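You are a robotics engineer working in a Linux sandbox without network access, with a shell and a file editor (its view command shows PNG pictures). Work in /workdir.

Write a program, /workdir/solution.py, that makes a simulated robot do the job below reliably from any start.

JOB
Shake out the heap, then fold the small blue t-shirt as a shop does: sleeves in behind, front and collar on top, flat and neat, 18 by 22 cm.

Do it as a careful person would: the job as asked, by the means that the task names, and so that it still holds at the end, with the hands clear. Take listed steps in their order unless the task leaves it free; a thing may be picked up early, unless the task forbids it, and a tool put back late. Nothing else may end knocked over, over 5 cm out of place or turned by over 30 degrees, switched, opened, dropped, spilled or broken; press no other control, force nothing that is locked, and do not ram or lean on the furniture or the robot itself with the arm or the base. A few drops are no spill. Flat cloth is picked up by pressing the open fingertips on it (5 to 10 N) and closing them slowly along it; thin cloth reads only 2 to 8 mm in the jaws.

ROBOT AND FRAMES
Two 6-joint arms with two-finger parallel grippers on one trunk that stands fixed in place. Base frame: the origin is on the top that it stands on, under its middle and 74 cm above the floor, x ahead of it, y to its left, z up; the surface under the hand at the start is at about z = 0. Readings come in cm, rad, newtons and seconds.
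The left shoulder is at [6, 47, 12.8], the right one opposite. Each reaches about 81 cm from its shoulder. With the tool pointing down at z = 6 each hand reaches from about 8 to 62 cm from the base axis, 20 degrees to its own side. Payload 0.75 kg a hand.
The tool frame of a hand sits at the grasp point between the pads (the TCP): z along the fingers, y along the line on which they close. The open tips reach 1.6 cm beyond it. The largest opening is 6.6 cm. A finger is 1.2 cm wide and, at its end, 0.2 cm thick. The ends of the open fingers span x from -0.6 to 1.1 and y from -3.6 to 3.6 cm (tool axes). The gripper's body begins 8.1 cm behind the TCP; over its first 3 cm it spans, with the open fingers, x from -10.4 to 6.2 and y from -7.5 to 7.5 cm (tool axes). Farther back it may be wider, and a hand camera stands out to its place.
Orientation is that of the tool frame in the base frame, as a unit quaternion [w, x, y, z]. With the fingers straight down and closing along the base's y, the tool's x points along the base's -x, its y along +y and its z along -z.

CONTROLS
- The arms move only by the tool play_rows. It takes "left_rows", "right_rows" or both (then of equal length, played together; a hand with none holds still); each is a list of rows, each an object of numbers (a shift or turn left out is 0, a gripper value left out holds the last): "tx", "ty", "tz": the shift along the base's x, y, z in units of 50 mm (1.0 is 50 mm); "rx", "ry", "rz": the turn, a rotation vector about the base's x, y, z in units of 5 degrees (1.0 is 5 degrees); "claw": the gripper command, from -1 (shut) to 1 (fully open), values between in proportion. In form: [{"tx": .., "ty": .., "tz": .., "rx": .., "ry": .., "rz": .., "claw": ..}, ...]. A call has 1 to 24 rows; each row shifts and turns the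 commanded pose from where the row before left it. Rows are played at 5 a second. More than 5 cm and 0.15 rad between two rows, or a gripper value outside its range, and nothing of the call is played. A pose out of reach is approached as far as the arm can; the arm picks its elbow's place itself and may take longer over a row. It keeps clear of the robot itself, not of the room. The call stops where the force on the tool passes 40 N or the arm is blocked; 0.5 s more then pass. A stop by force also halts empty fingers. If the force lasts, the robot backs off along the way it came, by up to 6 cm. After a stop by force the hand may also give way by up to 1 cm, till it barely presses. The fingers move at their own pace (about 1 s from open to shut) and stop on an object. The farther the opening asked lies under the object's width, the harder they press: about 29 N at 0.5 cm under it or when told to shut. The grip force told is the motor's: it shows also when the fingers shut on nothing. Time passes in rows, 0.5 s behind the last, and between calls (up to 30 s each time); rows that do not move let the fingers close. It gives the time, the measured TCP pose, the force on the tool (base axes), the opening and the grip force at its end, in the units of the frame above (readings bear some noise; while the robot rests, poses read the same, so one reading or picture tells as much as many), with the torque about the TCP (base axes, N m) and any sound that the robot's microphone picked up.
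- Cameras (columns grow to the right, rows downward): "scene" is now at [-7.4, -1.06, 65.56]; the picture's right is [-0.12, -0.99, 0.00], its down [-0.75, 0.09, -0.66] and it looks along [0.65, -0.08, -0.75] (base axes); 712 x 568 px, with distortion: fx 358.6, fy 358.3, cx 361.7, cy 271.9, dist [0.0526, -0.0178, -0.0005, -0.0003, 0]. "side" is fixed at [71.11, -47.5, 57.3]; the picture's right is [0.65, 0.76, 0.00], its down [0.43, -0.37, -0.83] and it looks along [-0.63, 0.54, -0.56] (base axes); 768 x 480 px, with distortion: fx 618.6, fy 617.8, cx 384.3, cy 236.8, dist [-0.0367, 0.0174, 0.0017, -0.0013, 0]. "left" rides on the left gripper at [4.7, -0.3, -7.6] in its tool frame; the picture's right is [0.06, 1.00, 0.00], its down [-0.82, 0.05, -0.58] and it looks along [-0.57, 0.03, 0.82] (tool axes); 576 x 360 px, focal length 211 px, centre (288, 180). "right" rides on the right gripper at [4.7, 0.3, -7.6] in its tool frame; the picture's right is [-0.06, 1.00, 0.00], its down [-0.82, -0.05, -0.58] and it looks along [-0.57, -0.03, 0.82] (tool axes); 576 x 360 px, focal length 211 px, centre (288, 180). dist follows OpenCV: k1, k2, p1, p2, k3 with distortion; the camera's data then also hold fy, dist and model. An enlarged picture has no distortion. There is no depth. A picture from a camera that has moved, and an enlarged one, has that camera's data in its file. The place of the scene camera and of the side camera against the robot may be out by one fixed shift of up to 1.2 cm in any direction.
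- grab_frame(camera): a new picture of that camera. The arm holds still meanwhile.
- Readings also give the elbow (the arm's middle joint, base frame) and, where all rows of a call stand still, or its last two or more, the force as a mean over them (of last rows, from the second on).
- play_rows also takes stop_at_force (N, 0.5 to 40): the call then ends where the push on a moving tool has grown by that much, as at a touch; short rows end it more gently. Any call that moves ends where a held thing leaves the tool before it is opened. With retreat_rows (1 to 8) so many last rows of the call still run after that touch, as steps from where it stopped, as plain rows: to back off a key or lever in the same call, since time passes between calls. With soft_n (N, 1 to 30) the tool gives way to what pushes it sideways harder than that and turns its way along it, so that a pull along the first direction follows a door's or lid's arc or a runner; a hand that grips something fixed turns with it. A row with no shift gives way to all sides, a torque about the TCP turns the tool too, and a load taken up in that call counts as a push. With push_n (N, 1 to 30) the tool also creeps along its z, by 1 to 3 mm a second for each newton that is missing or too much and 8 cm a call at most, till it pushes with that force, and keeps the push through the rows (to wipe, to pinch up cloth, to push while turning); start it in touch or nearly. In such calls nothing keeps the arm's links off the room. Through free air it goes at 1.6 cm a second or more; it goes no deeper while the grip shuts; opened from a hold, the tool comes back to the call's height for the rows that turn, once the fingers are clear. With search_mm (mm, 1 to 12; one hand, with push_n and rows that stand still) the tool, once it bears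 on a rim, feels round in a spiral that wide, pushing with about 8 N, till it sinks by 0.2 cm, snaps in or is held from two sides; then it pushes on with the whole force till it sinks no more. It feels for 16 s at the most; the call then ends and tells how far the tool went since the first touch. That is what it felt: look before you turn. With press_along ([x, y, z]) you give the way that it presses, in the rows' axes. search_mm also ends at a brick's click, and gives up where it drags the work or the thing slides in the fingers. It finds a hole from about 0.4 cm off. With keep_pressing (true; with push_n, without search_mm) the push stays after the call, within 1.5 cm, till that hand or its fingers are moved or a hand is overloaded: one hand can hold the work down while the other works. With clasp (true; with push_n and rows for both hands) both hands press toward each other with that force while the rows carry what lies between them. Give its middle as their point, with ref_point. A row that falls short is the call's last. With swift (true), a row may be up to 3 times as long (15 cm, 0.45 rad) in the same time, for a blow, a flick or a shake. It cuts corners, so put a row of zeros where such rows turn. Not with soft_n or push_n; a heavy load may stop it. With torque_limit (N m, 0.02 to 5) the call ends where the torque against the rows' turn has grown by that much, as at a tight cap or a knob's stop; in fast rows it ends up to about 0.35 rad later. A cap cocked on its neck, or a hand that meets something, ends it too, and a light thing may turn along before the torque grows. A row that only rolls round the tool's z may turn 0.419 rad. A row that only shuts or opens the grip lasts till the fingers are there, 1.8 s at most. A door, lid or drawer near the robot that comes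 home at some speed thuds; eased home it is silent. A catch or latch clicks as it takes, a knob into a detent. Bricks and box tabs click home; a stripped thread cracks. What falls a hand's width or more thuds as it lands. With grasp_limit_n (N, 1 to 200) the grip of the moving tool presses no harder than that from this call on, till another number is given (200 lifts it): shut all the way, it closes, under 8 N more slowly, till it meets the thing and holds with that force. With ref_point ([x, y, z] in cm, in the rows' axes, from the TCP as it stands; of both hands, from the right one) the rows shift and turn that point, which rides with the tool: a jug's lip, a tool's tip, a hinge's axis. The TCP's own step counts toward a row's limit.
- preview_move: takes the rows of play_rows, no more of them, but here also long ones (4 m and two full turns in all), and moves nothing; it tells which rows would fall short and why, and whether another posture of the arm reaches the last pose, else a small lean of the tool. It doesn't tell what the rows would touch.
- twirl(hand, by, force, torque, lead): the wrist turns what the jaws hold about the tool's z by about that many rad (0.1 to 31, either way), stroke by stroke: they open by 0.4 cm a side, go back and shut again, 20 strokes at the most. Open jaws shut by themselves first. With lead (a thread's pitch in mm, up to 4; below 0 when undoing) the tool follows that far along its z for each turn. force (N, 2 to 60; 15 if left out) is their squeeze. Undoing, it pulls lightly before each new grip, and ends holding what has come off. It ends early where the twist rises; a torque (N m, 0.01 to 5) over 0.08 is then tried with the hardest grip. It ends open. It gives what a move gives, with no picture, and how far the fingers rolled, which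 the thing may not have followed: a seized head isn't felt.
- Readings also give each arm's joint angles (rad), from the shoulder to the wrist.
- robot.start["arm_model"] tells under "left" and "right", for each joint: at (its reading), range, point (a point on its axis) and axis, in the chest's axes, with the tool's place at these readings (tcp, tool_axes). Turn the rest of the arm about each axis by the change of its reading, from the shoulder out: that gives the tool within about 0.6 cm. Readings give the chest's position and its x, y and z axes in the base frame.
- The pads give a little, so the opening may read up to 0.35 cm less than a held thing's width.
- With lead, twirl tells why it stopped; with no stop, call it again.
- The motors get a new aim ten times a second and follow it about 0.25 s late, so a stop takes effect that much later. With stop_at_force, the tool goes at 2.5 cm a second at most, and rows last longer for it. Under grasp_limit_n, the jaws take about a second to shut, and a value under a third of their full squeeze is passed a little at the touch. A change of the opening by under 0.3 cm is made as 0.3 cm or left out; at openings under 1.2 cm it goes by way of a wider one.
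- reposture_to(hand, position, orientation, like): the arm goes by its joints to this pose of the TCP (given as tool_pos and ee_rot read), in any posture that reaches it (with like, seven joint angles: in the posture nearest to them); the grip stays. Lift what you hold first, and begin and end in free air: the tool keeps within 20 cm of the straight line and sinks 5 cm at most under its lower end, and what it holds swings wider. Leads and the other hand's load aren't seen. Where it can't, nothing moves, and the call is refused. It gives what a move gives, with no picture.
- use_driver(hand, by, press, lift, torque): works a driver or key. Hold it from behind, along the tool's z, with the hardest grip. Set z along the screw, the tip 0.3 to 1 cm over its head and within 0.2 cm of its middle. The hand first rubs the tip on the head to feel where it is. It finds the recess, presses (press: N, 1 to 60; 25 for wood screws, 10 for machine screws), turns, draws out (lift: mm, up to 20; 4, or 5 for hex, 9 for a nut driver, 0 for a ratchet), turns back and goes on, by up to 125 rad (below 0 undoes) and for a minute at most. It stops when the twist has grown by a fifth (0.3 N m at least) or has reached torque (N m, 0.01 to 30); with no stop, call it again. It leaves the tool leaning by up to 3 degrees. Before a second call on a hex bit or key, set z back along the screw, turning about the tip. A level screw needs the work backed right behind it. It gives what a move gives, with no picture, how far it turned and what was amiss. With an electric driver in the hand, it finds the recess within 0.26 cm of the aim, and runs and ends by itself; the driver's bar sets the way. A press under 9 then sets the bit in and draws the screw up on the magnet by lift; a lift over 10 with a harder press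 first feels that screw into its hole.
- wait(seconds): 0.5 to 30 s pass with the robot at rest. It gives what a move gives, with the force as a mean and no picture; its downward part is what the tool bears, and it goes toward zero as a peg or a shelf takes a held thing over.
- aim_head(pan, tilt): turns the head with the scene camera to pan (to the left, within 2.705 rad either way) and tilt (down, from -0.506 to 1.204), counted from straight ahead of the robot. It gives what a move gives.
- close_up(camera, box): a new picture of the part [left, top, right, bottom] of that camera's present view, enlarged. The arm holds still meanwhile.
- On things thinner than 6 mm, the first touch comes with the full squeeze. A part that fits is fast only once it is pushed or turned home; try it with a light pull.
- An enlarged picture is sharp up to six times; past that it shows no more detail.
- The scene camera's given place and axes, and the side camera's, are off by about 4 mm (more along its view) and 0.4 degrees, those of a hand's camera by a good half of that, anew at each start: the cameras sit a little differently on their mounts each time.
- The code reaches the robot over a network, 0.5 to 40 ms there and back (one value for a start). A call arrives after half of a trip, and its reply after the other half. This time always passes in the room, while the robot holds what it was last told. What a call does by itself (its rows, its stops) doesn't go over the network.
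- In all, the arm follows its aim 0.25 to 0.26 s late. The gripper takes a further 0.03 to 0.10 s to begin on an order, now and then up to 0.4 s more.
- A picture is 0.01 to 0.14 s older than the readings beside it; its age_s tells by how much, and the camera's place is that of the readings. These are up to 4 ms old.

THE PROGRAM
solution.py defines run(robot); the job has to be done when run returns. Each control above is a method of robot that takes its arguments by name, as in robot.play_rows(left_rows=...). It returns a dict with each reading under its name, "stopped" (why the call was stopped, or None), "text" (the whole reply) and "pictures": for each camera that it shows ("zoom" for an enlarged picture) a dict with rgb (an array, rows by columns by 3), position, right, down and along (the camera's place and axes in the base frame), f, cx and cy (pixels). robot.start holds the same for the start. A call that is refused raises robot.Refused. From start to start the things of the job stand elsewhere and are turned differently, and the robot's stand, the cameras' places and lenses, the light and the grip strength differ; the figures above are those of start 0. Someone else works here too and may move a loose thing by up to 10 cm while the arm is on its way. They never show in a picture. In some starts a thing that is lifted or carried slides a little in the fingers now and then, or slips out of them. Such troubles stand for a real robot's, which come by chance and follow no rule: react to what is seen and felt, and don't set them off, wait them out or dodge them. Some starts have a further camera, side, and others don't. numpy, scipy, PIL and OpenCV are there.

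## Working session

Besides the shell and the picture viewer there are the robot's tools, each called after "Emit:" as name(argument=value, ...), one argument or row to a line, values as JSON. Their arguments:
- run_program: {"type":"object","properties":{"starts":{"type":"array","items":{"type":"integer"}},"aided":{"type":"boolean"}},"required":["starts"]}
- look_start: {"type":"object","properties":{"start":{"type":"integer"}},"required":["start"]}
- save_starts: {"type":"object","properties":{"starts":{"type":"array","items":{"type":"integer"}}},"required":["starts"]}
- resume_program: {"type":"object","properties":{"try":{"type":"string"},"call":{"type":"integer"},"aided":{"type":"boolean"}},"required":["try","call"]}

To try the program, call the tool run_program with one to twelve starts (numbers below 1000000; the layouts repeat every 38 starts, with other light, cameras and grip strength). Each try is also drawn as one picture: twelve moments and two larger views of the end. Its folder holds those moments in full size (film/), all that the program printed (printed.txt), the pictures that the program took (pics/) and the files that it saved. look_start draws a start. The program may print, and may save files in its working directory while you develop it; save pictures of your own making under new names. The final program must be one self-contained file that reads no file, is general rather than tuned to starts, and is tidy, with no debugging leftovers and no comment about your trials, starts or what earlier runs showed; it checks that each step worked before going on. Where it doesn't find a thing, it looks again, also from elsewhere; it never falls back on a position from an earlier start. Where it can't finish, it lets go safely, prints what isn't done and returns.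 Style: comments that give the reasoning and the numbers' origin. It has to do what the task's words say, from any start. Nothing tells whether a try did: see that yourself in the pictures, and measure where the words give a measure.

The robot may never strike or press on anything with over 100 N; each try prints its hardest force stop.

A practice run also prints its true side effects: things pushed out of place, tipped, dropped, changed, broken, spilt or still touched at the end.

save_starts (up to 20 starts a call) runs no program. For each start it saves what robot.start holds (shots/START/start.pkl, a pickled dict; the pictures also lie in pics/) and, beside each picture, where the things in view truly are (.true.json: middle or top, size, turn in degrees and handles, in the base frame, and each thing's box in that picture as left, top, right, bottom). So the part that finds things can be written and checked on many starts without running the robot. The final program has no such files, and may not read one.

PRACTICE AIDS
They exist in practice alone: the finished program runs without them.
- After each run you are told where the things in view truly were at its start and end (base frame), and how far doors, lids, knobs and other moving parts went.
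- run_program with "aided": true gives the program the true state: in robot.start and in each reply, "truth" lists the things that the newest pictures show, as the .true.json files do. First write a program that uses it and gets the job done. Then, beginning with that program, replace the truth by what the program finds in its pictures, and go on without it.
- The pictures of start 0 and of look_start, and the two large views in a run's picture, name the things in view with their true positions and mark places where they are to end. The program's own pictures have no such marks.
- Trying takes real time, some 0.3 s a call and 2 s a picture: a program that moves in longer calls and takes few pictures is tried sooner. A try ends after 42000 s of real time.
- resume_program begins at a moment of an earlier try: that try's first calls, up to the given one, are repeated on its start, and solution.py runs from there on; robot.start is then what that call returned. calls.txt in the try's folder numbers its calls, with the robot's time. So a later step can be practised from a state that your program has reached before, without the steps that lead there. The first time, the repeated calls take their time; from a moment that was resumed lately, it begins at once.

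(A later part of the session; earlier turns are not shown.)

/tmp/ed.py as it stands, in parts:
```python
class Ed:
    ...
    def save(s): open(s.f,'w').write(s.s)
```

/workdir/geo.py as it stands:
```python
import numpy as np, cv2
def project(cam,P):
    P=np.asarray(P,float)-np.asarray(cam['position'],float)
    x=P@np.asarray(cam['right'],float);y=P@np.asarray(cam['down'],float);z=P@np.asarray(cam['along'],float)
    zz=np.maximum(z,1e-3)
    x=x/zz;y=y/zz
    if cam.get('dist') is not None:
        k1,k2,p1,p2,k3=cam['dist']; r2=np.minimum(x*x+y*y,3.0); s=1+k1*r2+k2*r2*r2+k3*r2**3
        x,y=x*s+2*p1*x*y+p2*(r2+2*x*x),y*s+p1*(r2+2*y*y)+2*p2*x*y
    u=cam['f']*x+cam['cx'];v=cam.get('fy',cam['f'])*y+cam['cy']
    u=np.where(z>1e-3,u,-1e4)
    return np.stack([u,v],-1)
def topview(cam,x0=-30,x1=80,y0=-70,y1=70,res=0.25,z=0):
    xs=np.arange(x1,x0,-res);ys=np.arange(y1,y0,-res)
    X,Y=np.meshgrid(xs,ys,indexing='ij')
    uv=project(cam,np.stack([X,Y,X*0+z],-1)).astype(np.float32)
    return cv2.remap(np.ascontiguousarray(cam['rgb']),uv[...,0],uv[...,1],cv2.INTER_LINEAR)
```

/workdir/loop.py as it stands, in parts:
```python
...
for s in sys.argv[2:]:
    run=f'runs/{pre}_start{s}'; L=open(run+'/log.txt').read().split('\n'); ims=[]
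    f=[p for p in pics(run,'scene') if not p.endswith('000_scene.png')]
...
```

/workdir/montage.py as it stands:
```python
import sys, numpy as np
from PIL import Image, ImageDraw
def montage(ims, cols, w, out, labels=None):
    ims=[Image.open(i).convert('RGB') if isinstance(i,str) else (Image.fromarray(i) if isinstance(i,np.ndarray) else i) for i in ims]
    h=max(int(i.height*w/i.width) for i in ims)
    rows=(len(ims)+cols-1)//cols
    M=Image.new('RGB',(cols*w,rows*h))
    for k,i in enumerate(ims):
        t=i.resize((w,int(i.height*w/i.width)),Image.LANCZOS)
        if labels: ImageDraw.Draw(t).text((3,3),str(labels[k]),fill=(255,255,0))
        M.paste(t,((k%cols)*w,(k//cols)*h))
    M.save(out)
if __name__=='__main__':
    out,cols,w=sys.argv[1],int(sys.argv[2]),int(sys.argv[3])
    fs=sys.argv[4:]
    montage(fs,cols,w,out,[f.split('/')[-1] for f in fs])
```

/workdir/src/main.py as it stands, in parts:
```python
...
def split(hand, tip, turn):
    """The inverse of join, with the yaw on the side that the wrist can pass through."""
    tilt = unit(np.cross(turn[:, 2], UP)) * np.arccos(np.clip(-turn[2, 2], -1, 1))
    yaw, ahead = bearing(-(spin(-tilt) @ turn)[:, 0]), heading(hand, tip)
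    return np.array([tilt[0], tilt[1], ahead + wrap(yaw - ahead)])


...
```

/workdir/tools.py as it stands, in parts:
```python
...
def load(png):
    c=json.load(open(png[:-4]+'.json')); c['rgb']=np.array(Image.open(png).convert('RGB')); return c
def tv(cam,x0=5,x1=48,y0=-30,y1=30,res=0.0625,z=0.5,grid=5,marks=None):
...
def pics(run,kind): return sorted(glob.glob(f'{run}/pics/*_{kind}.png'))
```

View /workdir/v/ends.png

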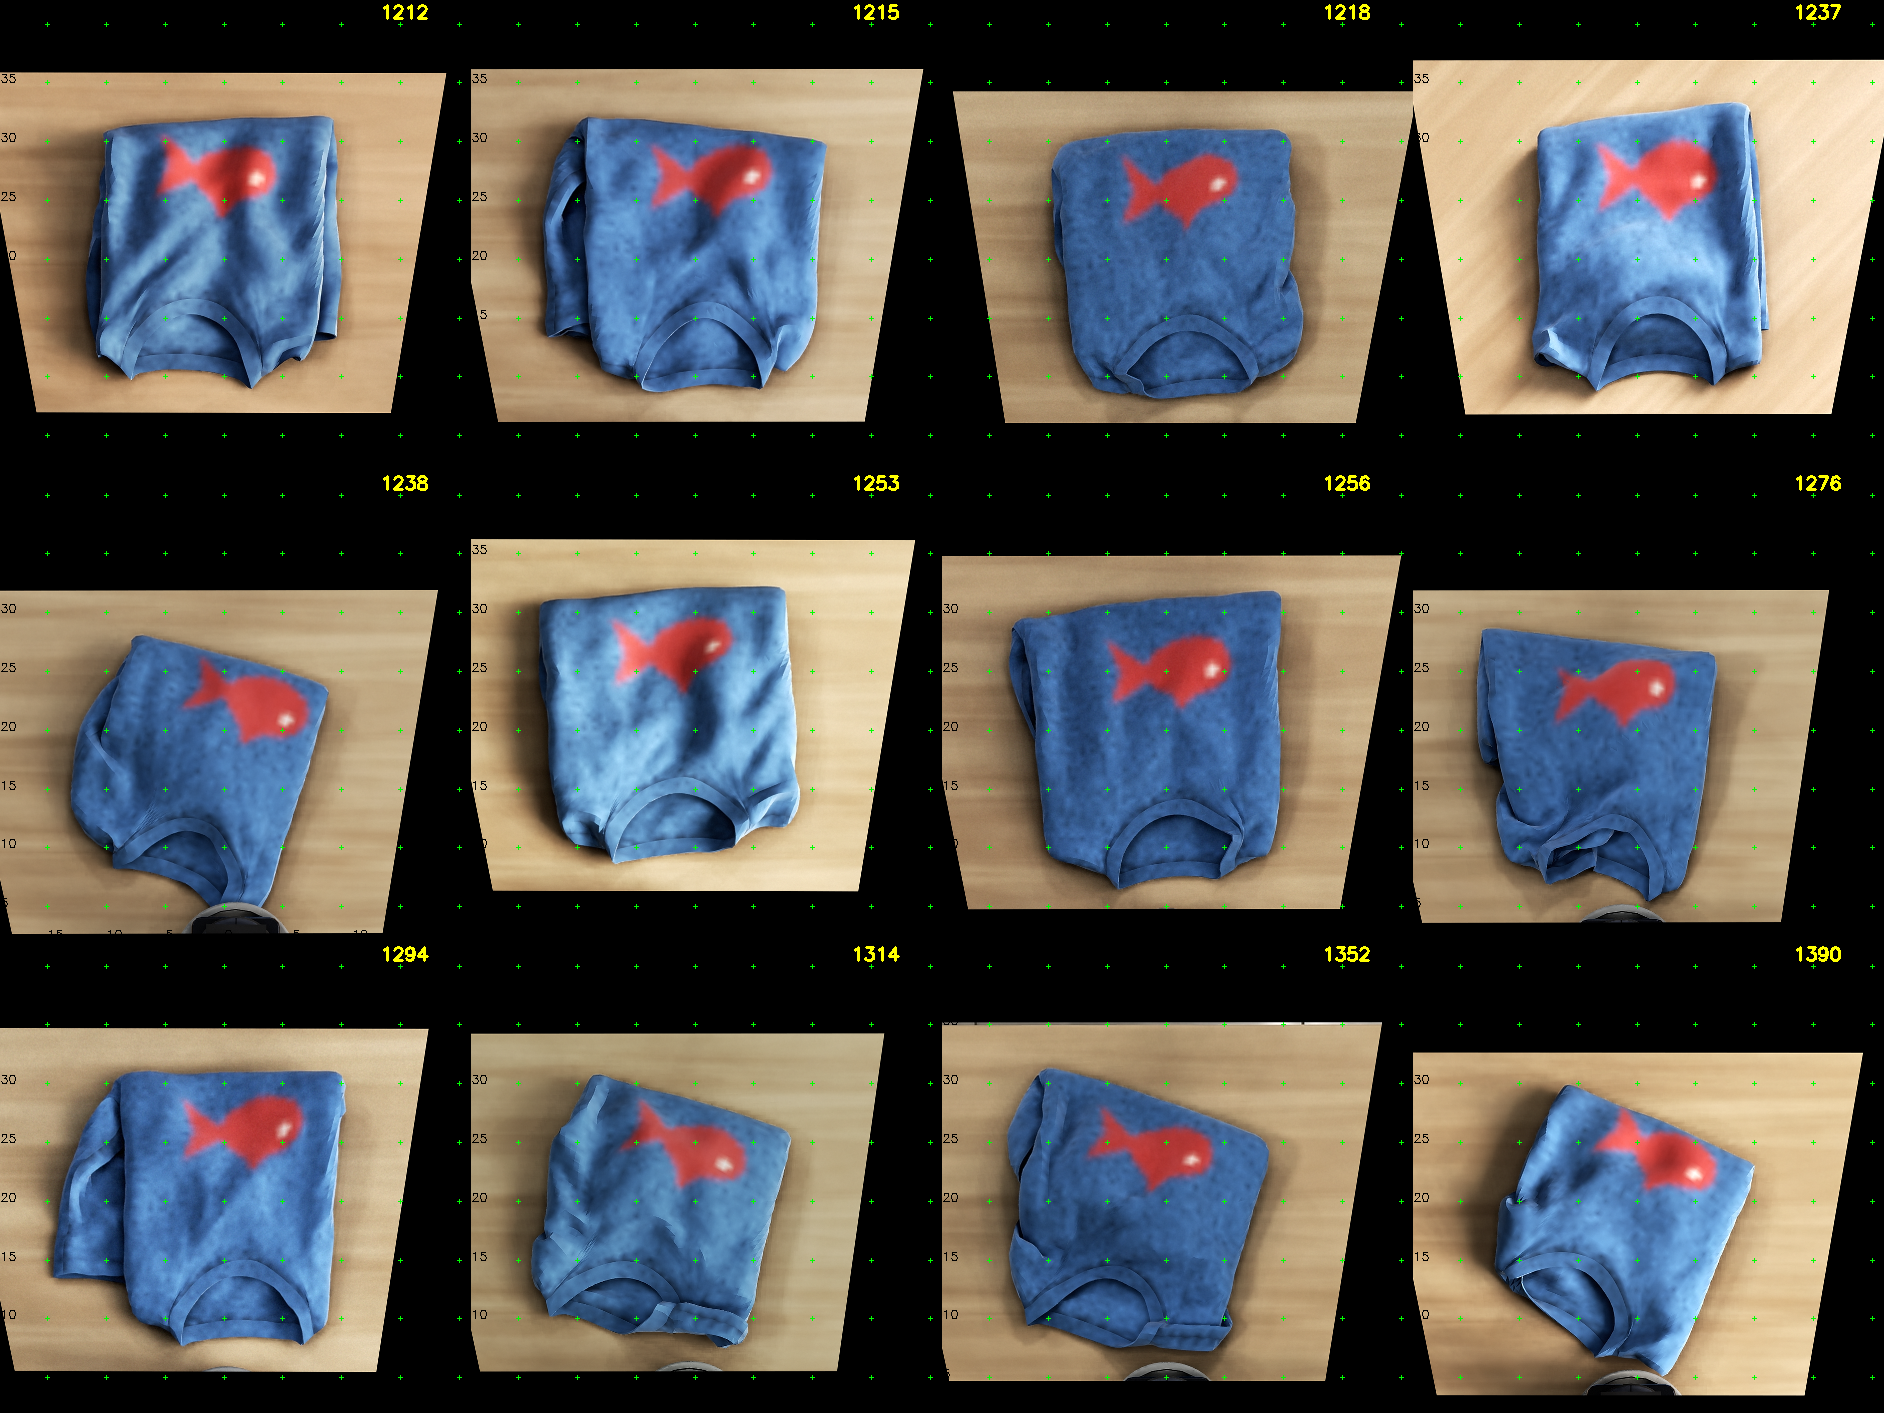

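View /workdir/v/seq.png

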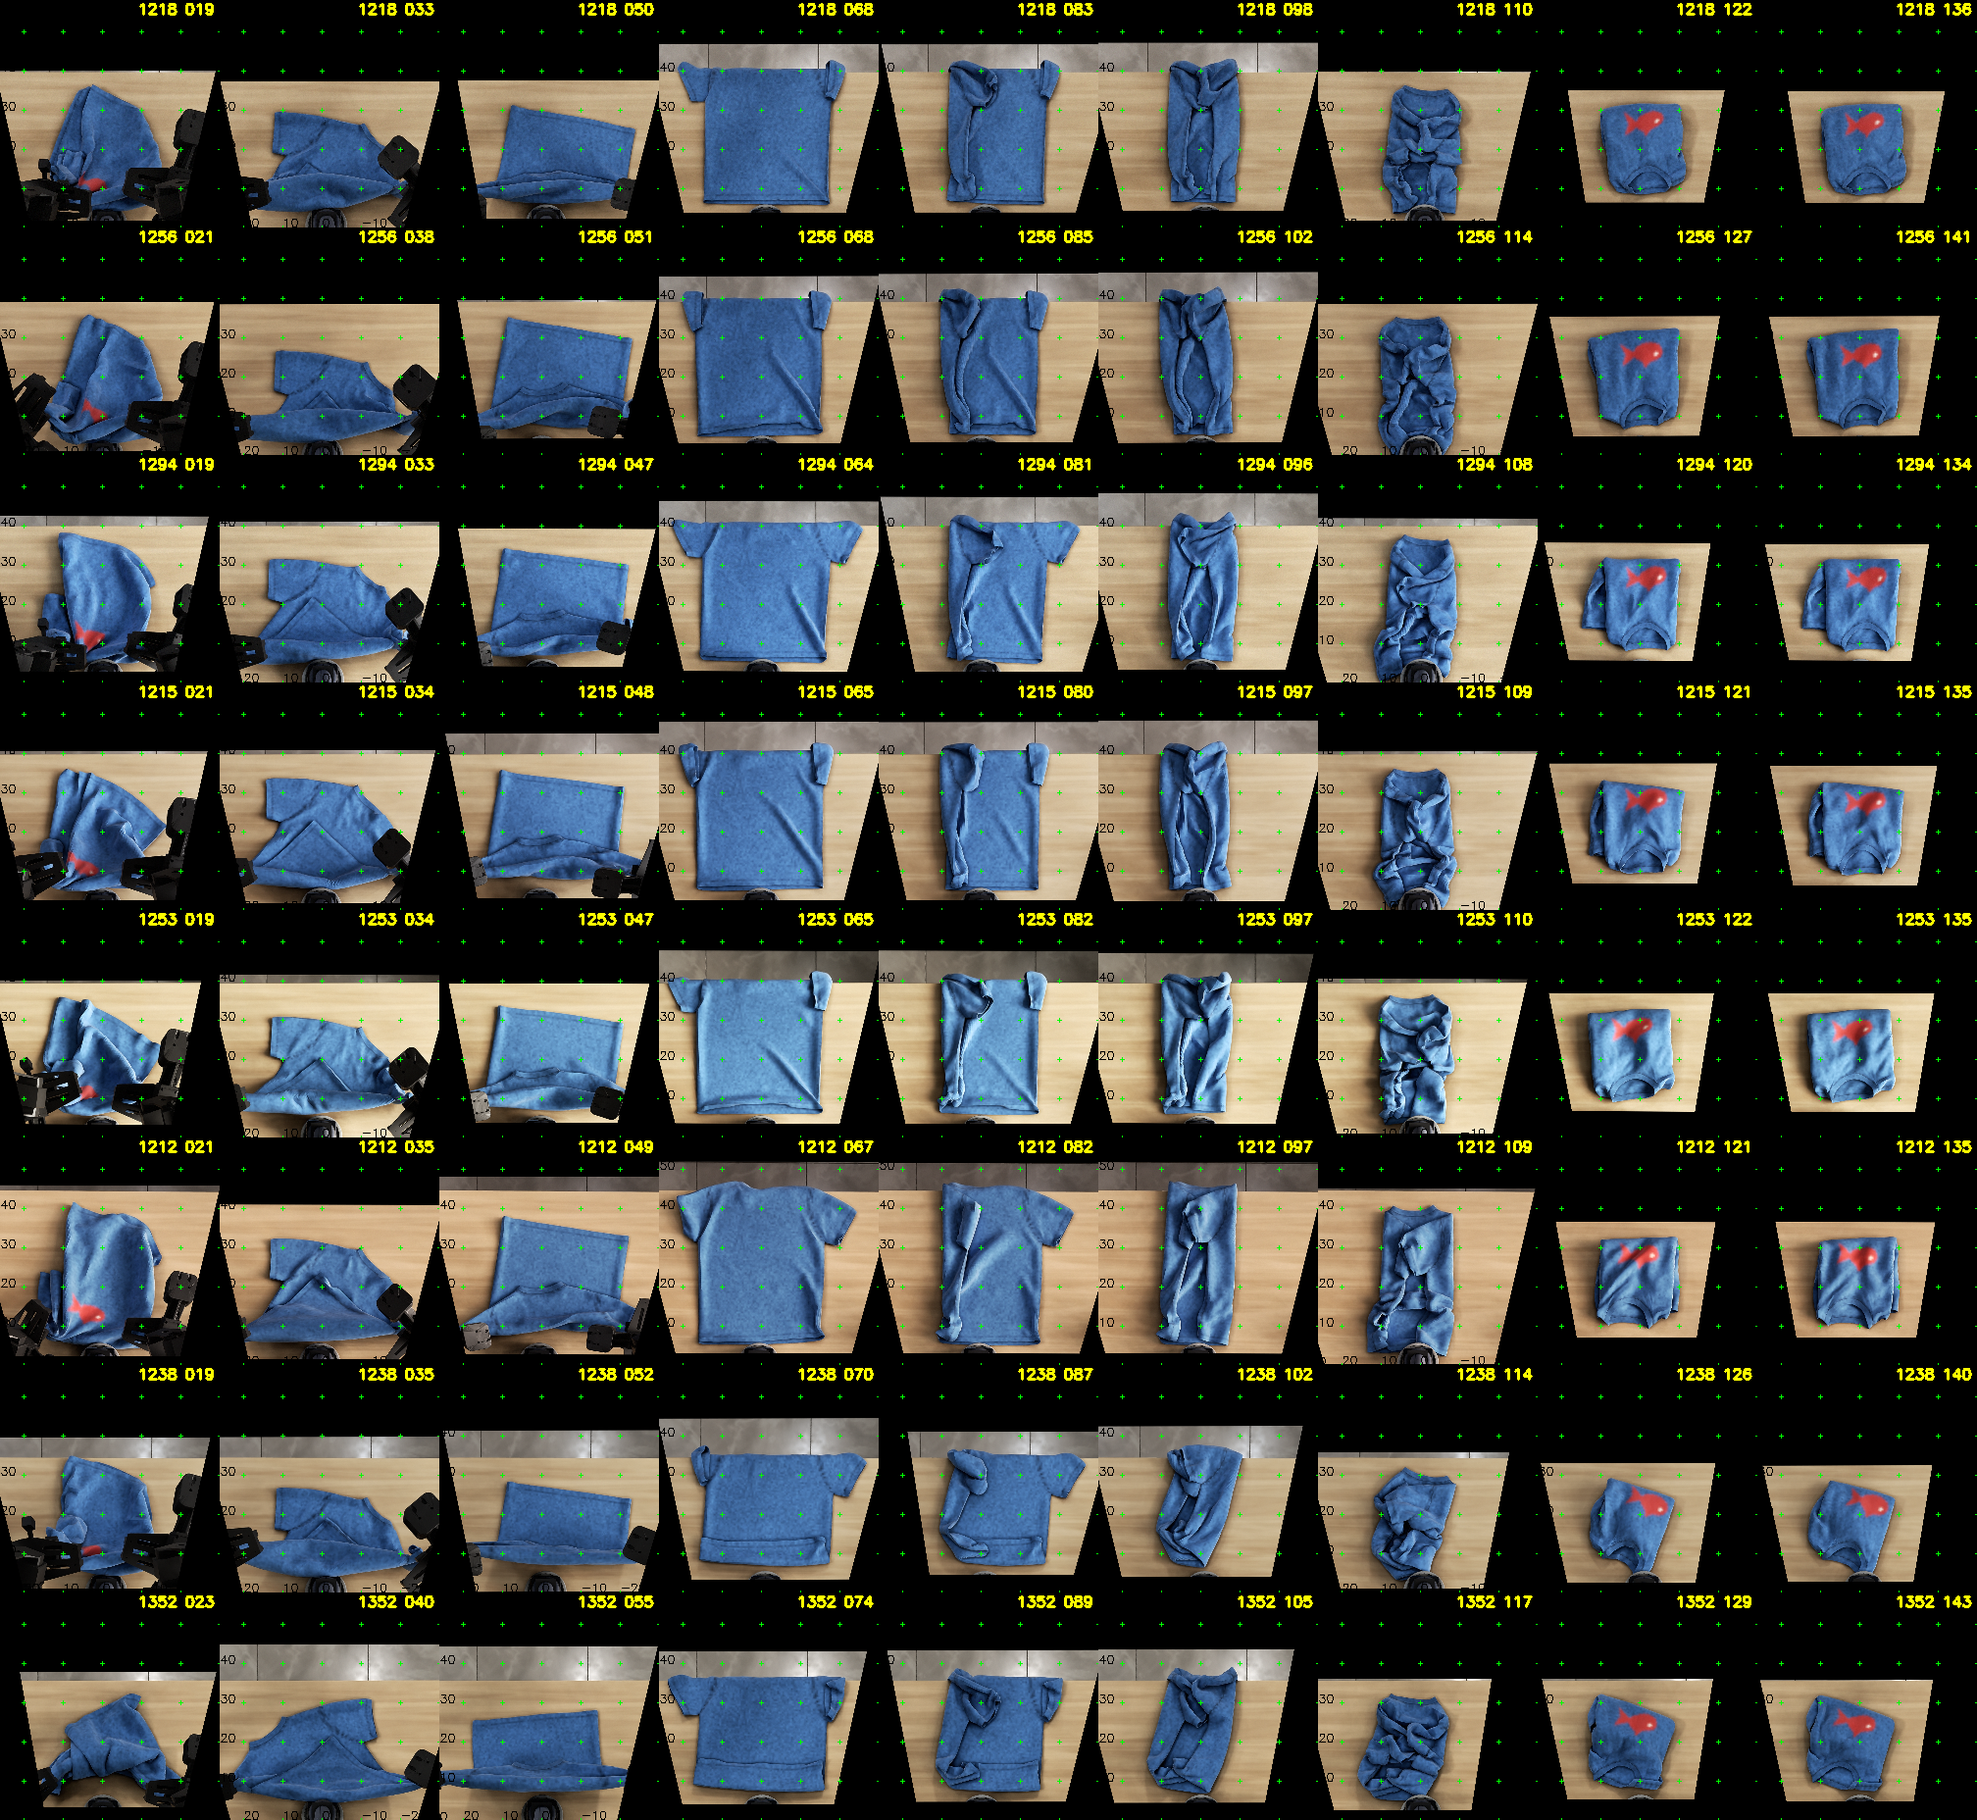

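```bash
cd /workdir && cat > big.py <<'EOF'
"""big.py RUNPREFIX first last starts... : larger top views of the looks first..last (from the end)"""
import sys,numpy as np,cv2
from tools import *
from PIL import Image
pre=sys.argv[1]; a,b=int(sys.argv[2]),int(sys.argv[3]); rows=[]
for s in sys.argv[4:]:
    run=f'runs/{pre}_start{s}' if '_' not in s else 'runs/'+s
    z=pics(run,'zoom')[a:b or None]
    ims=[tv(load(p),-2,48,-20,20,0.1,0.5,5) for p in z]
    for im,p in zip(ims,z): cv2.putText(im,s+' '+p.split('/')[-1][:3],(240,14),0,0.5,(255,255,0),2)
    rows.append(np.hstack(ims))
Image.fromarray(np.vstack(rows)).save('v/big.png')
EOF
python3 big.py 021 -5 -1 1256 1294 1253 1212; for s in 1256 1294 1253 1212 1215 1218; do echo $s; grep '^fold\|^side done\|^hauled\|^across\|^BEFORE' runs/021_start$s/log.txt | cut -c1-150; done; for v in 016 017 018; do echo; grep -A9 'def haul_in' src/main_$v.py | grep -v '"""' | cut -c1-170; done
```

```text
1256
fold goal [9.1, 0.0] spare 1.39
fold goal [9.1, 0.0] spare 0.39
side done: width 23.34 stray 0.5 lines [11.36, 0.02] [-10.0, -0.14]
fold goal [5.22, -0.01] spare 1.68
fold goal [5.22, -0.01] spare -0.1
side done: width 16.84 stray 0.59 lines [7.96, 0.03] [-7.96, -0.02]
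hauled: length 29.8 depth 33.2
across: length 29.8 spots [[24.21, 6.86], [24.51, -5.87]] part 0.6 pull 21.33 hem [6.37, 0.19, 0.0]
BEFORE 22.07 23.45
1294
fold goal [9.1, 0.0] spare 1.1
fold goal [9.1, 0.0] spare -0.2
side done: width 23.94 stray 0.44 lines [12.11, -0.0] [-9.1, -0.3]
fold goal [4.5, 0.01] spare -0.2
side done: width 16.72 stray 0.52 lines [7.88, 0.03] [-7.99, -0.02]
hauled: length 31.48 depth 34.2
across: length 31.48 spots [[26.32, 5.51], [27.08, -4.68]] part 0.6 pull 20.2 hem [5.83, 0.75, 0.0]
BEFORE 22.99 22.23
1253
fold goal [9.1, 0.0] spare 1.27
fold goal [9.1, 0.0] spare 0.07
side done: width 23.84 stray 1.43 lines [12.13, -0.01] [-11.14, -0.07]
fold goal [4.47, 0.01] spare 0.59
side done: width 16.13 stray 0.91 lines [7.57, 0.05] [-7.35, -0.06]
hauled: length 29.45 depth 33.0
across: length 29.45 spots [[24.42, 6.79], [22.95, -6.88]] part 0.6 pull 21.27 hem [6.8, 1.4, 0.0]
BEFORE 20.19 21.75
1212
fold goal [9.1, 0.02] spare 0.35
side done: width 24.74 stray 1.46 lines [12.44, -0.0] [-10.03, -0.25]
fold goal [4.16, 0.04] spare 0.49
side done: width 17.91 stray 0.14 lines [9.19, -0.01] [-8.97, 0.0]
hauled: length 35.02 depth 38.8
across: length 35.02 spots [[29.68, 7.41], [29.75, -6.34]] part 0.6 pull 16.38 hem [6.17, 1.27, 0.0]
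BEFORE 20.42 21.34
1215
fold goal [9.1, 0.01] spare 0.91
side done: width 23.75 stray 0.36 lines [11.98, -0.0] [-10.29, -0.14]
fold goal [4.62, 0.01] spare 1.66
fold goal [4.62, 0.01] spare -0.2
side done: width 15.84 stray 0.84 lines [7.28, 0.04] [-7.58, -0.04]
hauled: length 30.25 depth 34.2
across: length 30.25 spots [[25.05, 5.33], [24.47, -6.66]] part 0.6 pull 21.75 hem [5.45, 0.03, 0.0]
BEFORE 22.45 21.52
1218
fold goal [9.1, 0.0] spare 0.76
side done: width 24.19 stray 0.28 lines [12.22, -0.0] [-11.43, -0.06]
fold goal [4.38, 0.01] spare 0.58
side done: width 17.38 stray 0.36 lines [8.37, 0.02] [-8.43, -0.01]
hauled: length 29.24 depth 33.0
across: length 29.24 spots [[24.34, 5.73], [22.66, -7.13]] part 0.6 pull 21.77 hem [6.51, 1.05, 0.0]
BEFORE 19.84 22.17

    def haul_in(self, frame, width, travel):
        rig, u = self.rig, min(self.depth(frame) - 3.2, max(1.5 * travel + 4, 16))
        grips = {h: Grip(frame.at(u, SIDE[h] * (width / 2 - 1.3)), frame.angle, -SIDE[h] * frame.w, 3.8, np.zeros(3), 0.0) for h in HANDS}
        if not self.pinch(grips):
            raise Mishap("the sides were not caught")
        rig.move(Leg(3.0, {h: arch(rig.tip(h), rig.tip(h) - travel * frame.u + 2.5 * UP, 0.2) for h in HANDS}, None, SHUT))
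        self.let_go()
        self.look()
        zoom(self)  #DEV

    def haul_in(self, frame, width, travel):
        rig, depth = self.rig, self.depth(frame)
        u = min(depth - 3.2, max(1.5 * travel + 4, 16))  # the pleat's three layers need room between hands and hem
        grips = {h: Grip(frame.at(u, SIDE[h] * (width / 2 - 1.3)), frame.angle, -SIDE[h] * frame.w, 3.8) for h in HANDS}
        if not self.pinch(grips):
            raise Mishap("the sides were not caught")
        arcs = {h: arch(rig.tip(h), rig.tip(h) - travel * frame.u + 2.5 * UP, 0.2) for h in HANDS}
        rig.move(Leg(3.0, arcs, None, SHUT))
        self.let_go()

    def haul_in(self, frame, width, travel):
        rig, depth = self.rig, self.depth(frame)
        u = min(depth - 3.2, max(1.5 * travel + 4, 16))  # the pleat's three layers need room between hands and hem
        grips = {h: Grip(frame.at(u, SIDE[h] * (width / 2 - 1.3)), frame.angle, -SIDE[h] * frame.w, 3.8) for h in HANDS}
        if not self.pinch(grips):
            raise Mishap("the sides were not caught")
        arcs = {h: arch(rig.tip(h), rig.tip(h) - travel * frame.u + 2.5 * UP, 0.2) for h in HANDS}
        rig.move(Leg(3.0, arcs, None, SHUT))
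        self.let_go()
```

View /workdir/v/big.png

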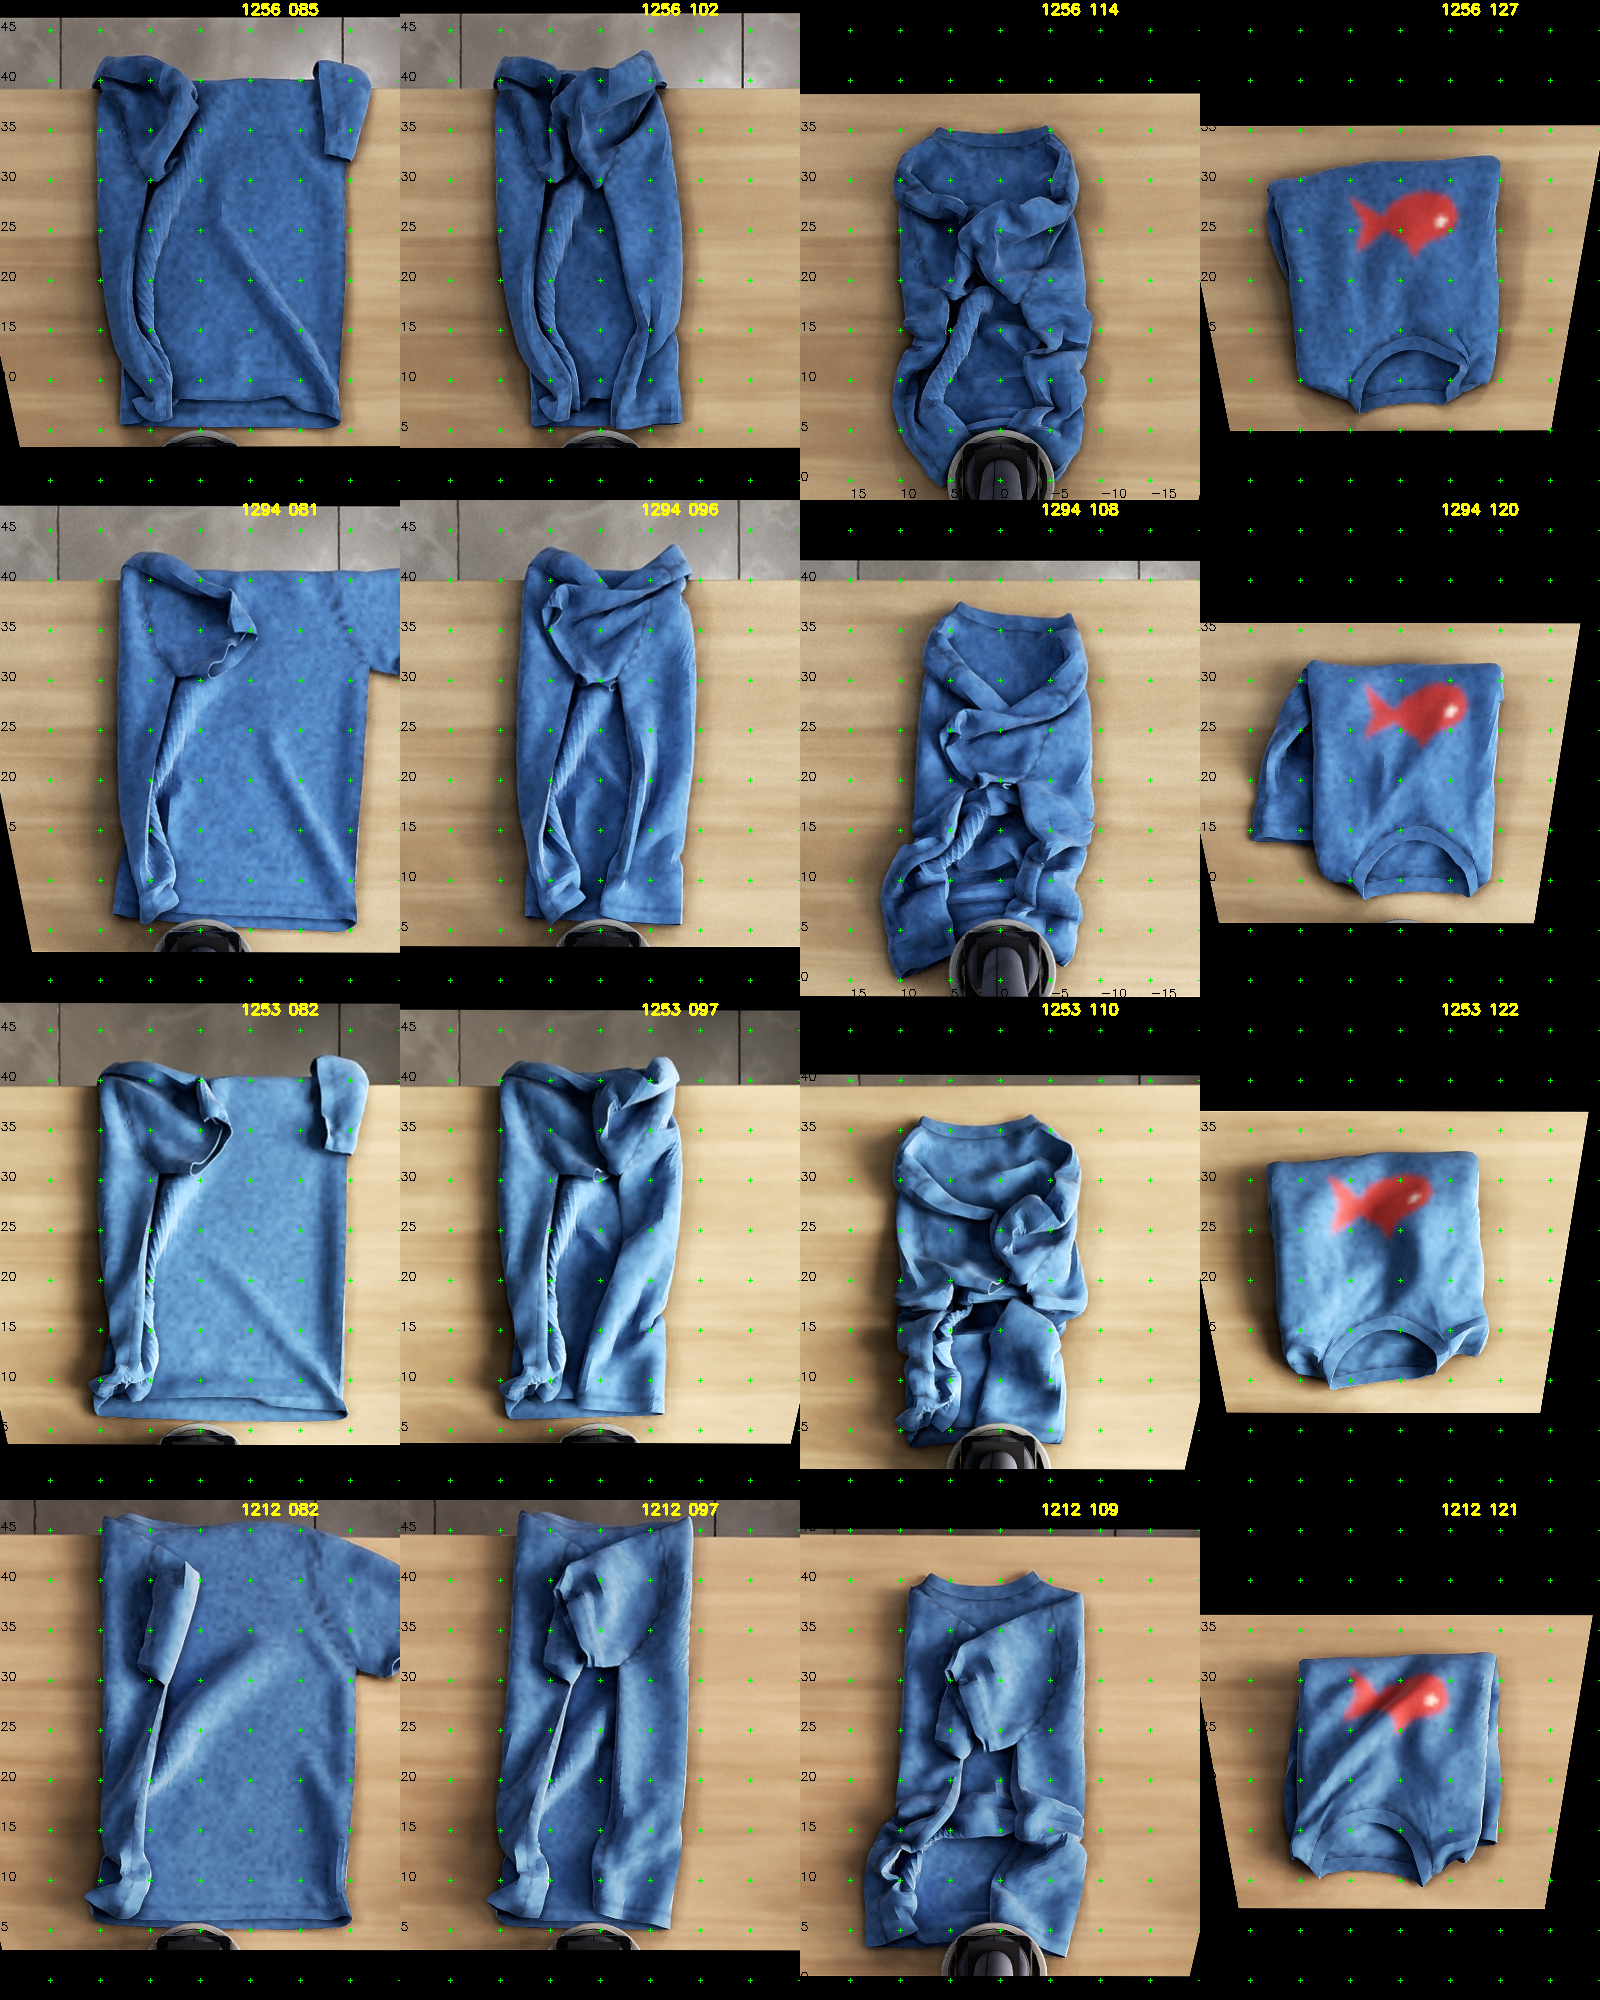

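```bash
cd /workdir && sed -i 's/0.1,0.5,5)/0.125,0.5,5)/; s/(240,14)/(100,14)/' big.py && python3 big.py x -6 -1 018_start455 018_start458 020_start1025 020_start1028 018_start414; for s in 018_start455 018_start458 020_start1025 021_start1256 021_start1294 021_start1253; do echo $s; tac runs/$s/log.txt | grep -m1 -B22 '== fold' | tac | grep 'pinch\|turns\|rows=\|  to' | cut -c1-190 | head -9; done
```

```text
018_start455
pinch {'left': [38.7, 21.5], 'right': [8.6, 16.4]} cost 0
  turns {'left': [0.0, -0.0, -2.0], 'right': [15.0, 14.0, 133.0]}
  to [38.68, 21.46, 4.0] [9.71, 15.9, 4.0]
  [61] t=84.2 rows=11 stop=None L [39.1, 21.6, 4.4] F[1.2, 0.1, 1.1] w3.89 g0.1 R [10.1, 15.7, 3.6] F[-1.4, -9.5, -1.2] w3.3 g0.0
  [62] pic scene [{'name': 'small blue t-shirt', 'centre': [28.5, -0.3, -0.3], 'corners': [[41.1, 22.6, -1.0], [6.3, 16.4, 0.7], [6.0, -15.4, 0.3], [40.4, -23.9, 0.5]], 'top_z': 1.9, 'own_co
  to [38.28, 21.26, 0.7] [10.31, 15.1, 0.7]
  [65] t=86.3 rows=4 stop=None L [38.3, 21.3, 0.6] F[0.3, -0.7, 1.5] w3.89 g0.0 R [10.1, 15.1, 0.7] F[0.5, 4.7, 9.3] w3.04 g0.6
  [66] t=89.7 rows=5 stop=None L [38.2, 21.1, 0.1] F[1.2, -2.6, 8.4] w0.26 g17.0 R [10.2, 15.1, 0.7] F[-0.5, -4.9, 2.6] w0.2 g17.7
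  to [8.74, 4.54, 4.33] [35.27, -0.47, 3.32]
018_start458
pinch {'left': [38.7, 23.1], 'right': [8.0, 15.9]} cost 0
  turns {'left': [0.0, -0.0, -2.0], 'right': [15.0, 14.0, 133.0]}
  to [38.67, 23.07, 4.0] [9.12, 15.39, 4.0]
  [61] t=80.9 rows=11 stop=None L [39.0, 23.2, 4.4] F[1.1, -0.8, 1.0] w3.89 g0.1 R [9.6, 15.2, 4.2] F[-0.5, 1.9, 2.3] w3.05 g0.1
  [62] pic scene [{'name': 'small blue t-shirt', 'centre': [27.7, -1.1, -0.2], 'corners': [[39.4, 23.4, 0.2], [5.6, 14.9, 1.1], [5.2, -15.9, 0.7], [39.2, -25.0, 0.4]], 'top_z': 1.7, 'own_cor
  to [38.27, 22.87, 0.7] [9.92, 13.59, 0.7]
  [65] t=82.3 rows=3 stop=None L [38.3, 22.9, 0.6] F[1.2, -0.9, 1.2] w3.89 g0.1 R [9.5, 13.5, -0.1] F[0.5, 6.4, 8.3] w3.05 g0.1
  [66] t=85.8 rows=5 stop=None L [38.1, 22.7, 0.2] F[-0.3, -1.6, 5.8] w0.24 g14.9 R [9.7, 13.7, -0.1] F[1.3, 4.0, 9.5] w0.19 g15.2
  to [8.11, 3.86, 3.54] [34.72, -3.13, 3.39]
020_start1025
pinch {'left': [38.3, 22.7], 'right': [8.0, 16.2]} cost 0
  turns {'left': [0.0, -0.0, -2.0], 'right': [15.0, 14.0, 133.0]}
  to [38.27, 22.67, 4.0] [9.11, 15.64, 4.0]
  [59] t=79.0 rows=11 stop=None L [38.7, 22.6, 4.4] F[0.1, -0.5, 2.2] w3.9 g0.1 R [9.2, 15.4, 3.9] F[1.4, 1.1, 0.7] w3.04 g0.1
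  to [38.27, 22.27, 0.7] [9.91, 15.04, 0.7]
  [63] t=80.4 rows=3 stop=None L [38.3, 22.3, 0.6] F[1.0, -0.6, 1.6] w3.9 g0.1 R [9.7, 15.1, 0.8] F[0.1, 1.5, 1.4] w3.04 g0.2
  [64] t=83.2 rows=5 stop=None L [38.1, 22.1, 0.2] F[-0.7, -1.4, 5.6] w0.23 g22.7 R [9.6, 15.2, 0.7] F[-0.9, 0.1, 5.3] w0.2 g23.0
  to [8.07, 4.99, 4.33] [34.25, -2.52, 3.35]
  [65] t=86.3 rows=12 stop=None R [8.4, 4.6, 2.9] F[1.1, 4.1, -1.4] w0.2 g22.7 L [34.4, -1.9, 2.9] F[-3.5, 7.1, -0.9] w0.2 g23.3
021_start1256
pinch {'left': [38.7, 19.4], 'right': [7.8, 16.2]} cost 0
  turns {'left': [0.0, -0.0, 0.0], 'right': [14.0, 14.0, 135.0]}
  to [38.71, 19.45, 4.0] [8.94, 15.74, 4.0]
  [63] t=77.3 rows=11 stop=None L [39.0, 19.3, 4.3] F[0.5, 0.2, 1.0] w3.87 g0.0 R [9.3, 15.4, 3.6] F[-1.3, -10.1, -0.1] w3.28 g0.0
  to [38.71, 19.65, 0.7] [9.94, 14.74, 0.7]
  [67] t=79.3 rows=3 stop=None L [38.6, 19.6, 0.6] F[0.1, -0.4, 1.2] w3.87 g0.1 R [9.7, 14.8, -0.1] F[0.9, 4.4, 4.1] w3.04 g0.6
  [68] t=82.8 rows=5 stop=None L [38.4, 19.4, 0.3] F[1.0, -2.8, 6.4] w0.36 g21.1 R [9.7, 15.0, -0.1] F[0.5, 6.1, 9.7] w0.26 g19.2
  to [8.69, 5.48, 3.6] [35.63, 5.01, 3.51]
  [69] t=85.0 rows=8 stop=None R [9.0, 5.1, 2.1] F[0.8, 5.4, -2.8] w0.26 g18.7 L [35.7, 5.7, 3.3] F[-2.6, 3.9, -1.2] w0.34 g21.7
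021_start1294
pinch {'left': [38.7, 22.5], 'right': [8.2, 16.1]} cost 0
  turns {'left': [0.0, -0.0, -3.0], 'right': [15.0, 13.0, 132.0]}
  to [38.67, 22.47, 4.0] [9.31, 15.62, 4.0]
  [57] t=81.0 rows=11 stop=None L [39.0, 22.5, 4.5] F[1.4, -0.3, 1.0] w3.9 g0.0 R [9.5, 15.5, 4.0] F[0.4, 2.5, 1.6] w3.27 g0.1
  to [38.07, 22.07, 0.7] [9.91, 13.82, 0.7]
  [61] t=82.9 rows=3 stop=None L [38.2, 21.9, 0.6] F[0.6, -0.5, 1.8] w3.9 g0.0 R [9.6, 13.9, -0.1] F[0.0, 1.8, 6.2] w2.99 g1.0
  [62] t=86.3 rows=5 stop=None L [38.0, 21.7, 0.2] F[0.9, -2.2, 7.4] w0.23 g18.3 R [9.6, 14.0, -0.0] F[-0.6, 5.0, 6.5] w0.23 g17.7
  to [8.06, 4.34, 3.6] [34.1, -1.95, 3.38]
  [63] t=89.3 rows=12 stop=None R [8.3, 4.0, 2.3] F[1.3, 4.6, -1.5] w0.22 g17.5 L [34.2, -1.5, 3.1] F[-2.0, 2.6, 0.6] w0.23 g17.5
021_start1253
pinch {'left': [38.3, 22.5], 'right': [9.0, 16.0]} cost 0
  turns {'left': [0.0, -0.0, -1.0], 'right': [14.0, 14.0, 134.0]}
  to [38.29, 22.46, 4.0] [10.12, 15.47, 4.0]
  [59] t=82.1 rows=11 stop=None L [38.8, 22.3, 4.3] F[0.3, -1.3, 0.6] w3.96 g0.1 R [10.5, 15.1, 3.6] F[-1.4, -8.6, 0.2] w3.28 g0.0
  to [38.29, 22.66, 0.7] [10.52, 14.87, 0.7]
  [63] t=83.9 rows=3 stop=None L [38.3, 22.7, 0.7] F[0.7, -0.4, 1.7] w3.96 g0.0 R [10.5, 15.1, 0.7] F[1.7, 3.6, 9.0] w3.19 g0.3
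  [64] t=88.5 rows=5 stop=None L [38.2, 22.5, 0.1] F[-1.4, -0.5, 8.6] w0.24 g20.0 R [10.3, 15.3, 0.7] F[0.8, 2.6, 9.5] w0.2 g17.4
  to [9.06, 5.81, 4.3] [34.56, 0.32, 3.31]
  [65] t=91.2 rows=11 stop=None R [9.4, 5.4, 2.1] F[1.9, 4.7, -0.5] w0.2 g16.3 L [34.6, 1.0, 2.6] F[-2.7, 6.5, -0.7] w0.24 g20.0
```

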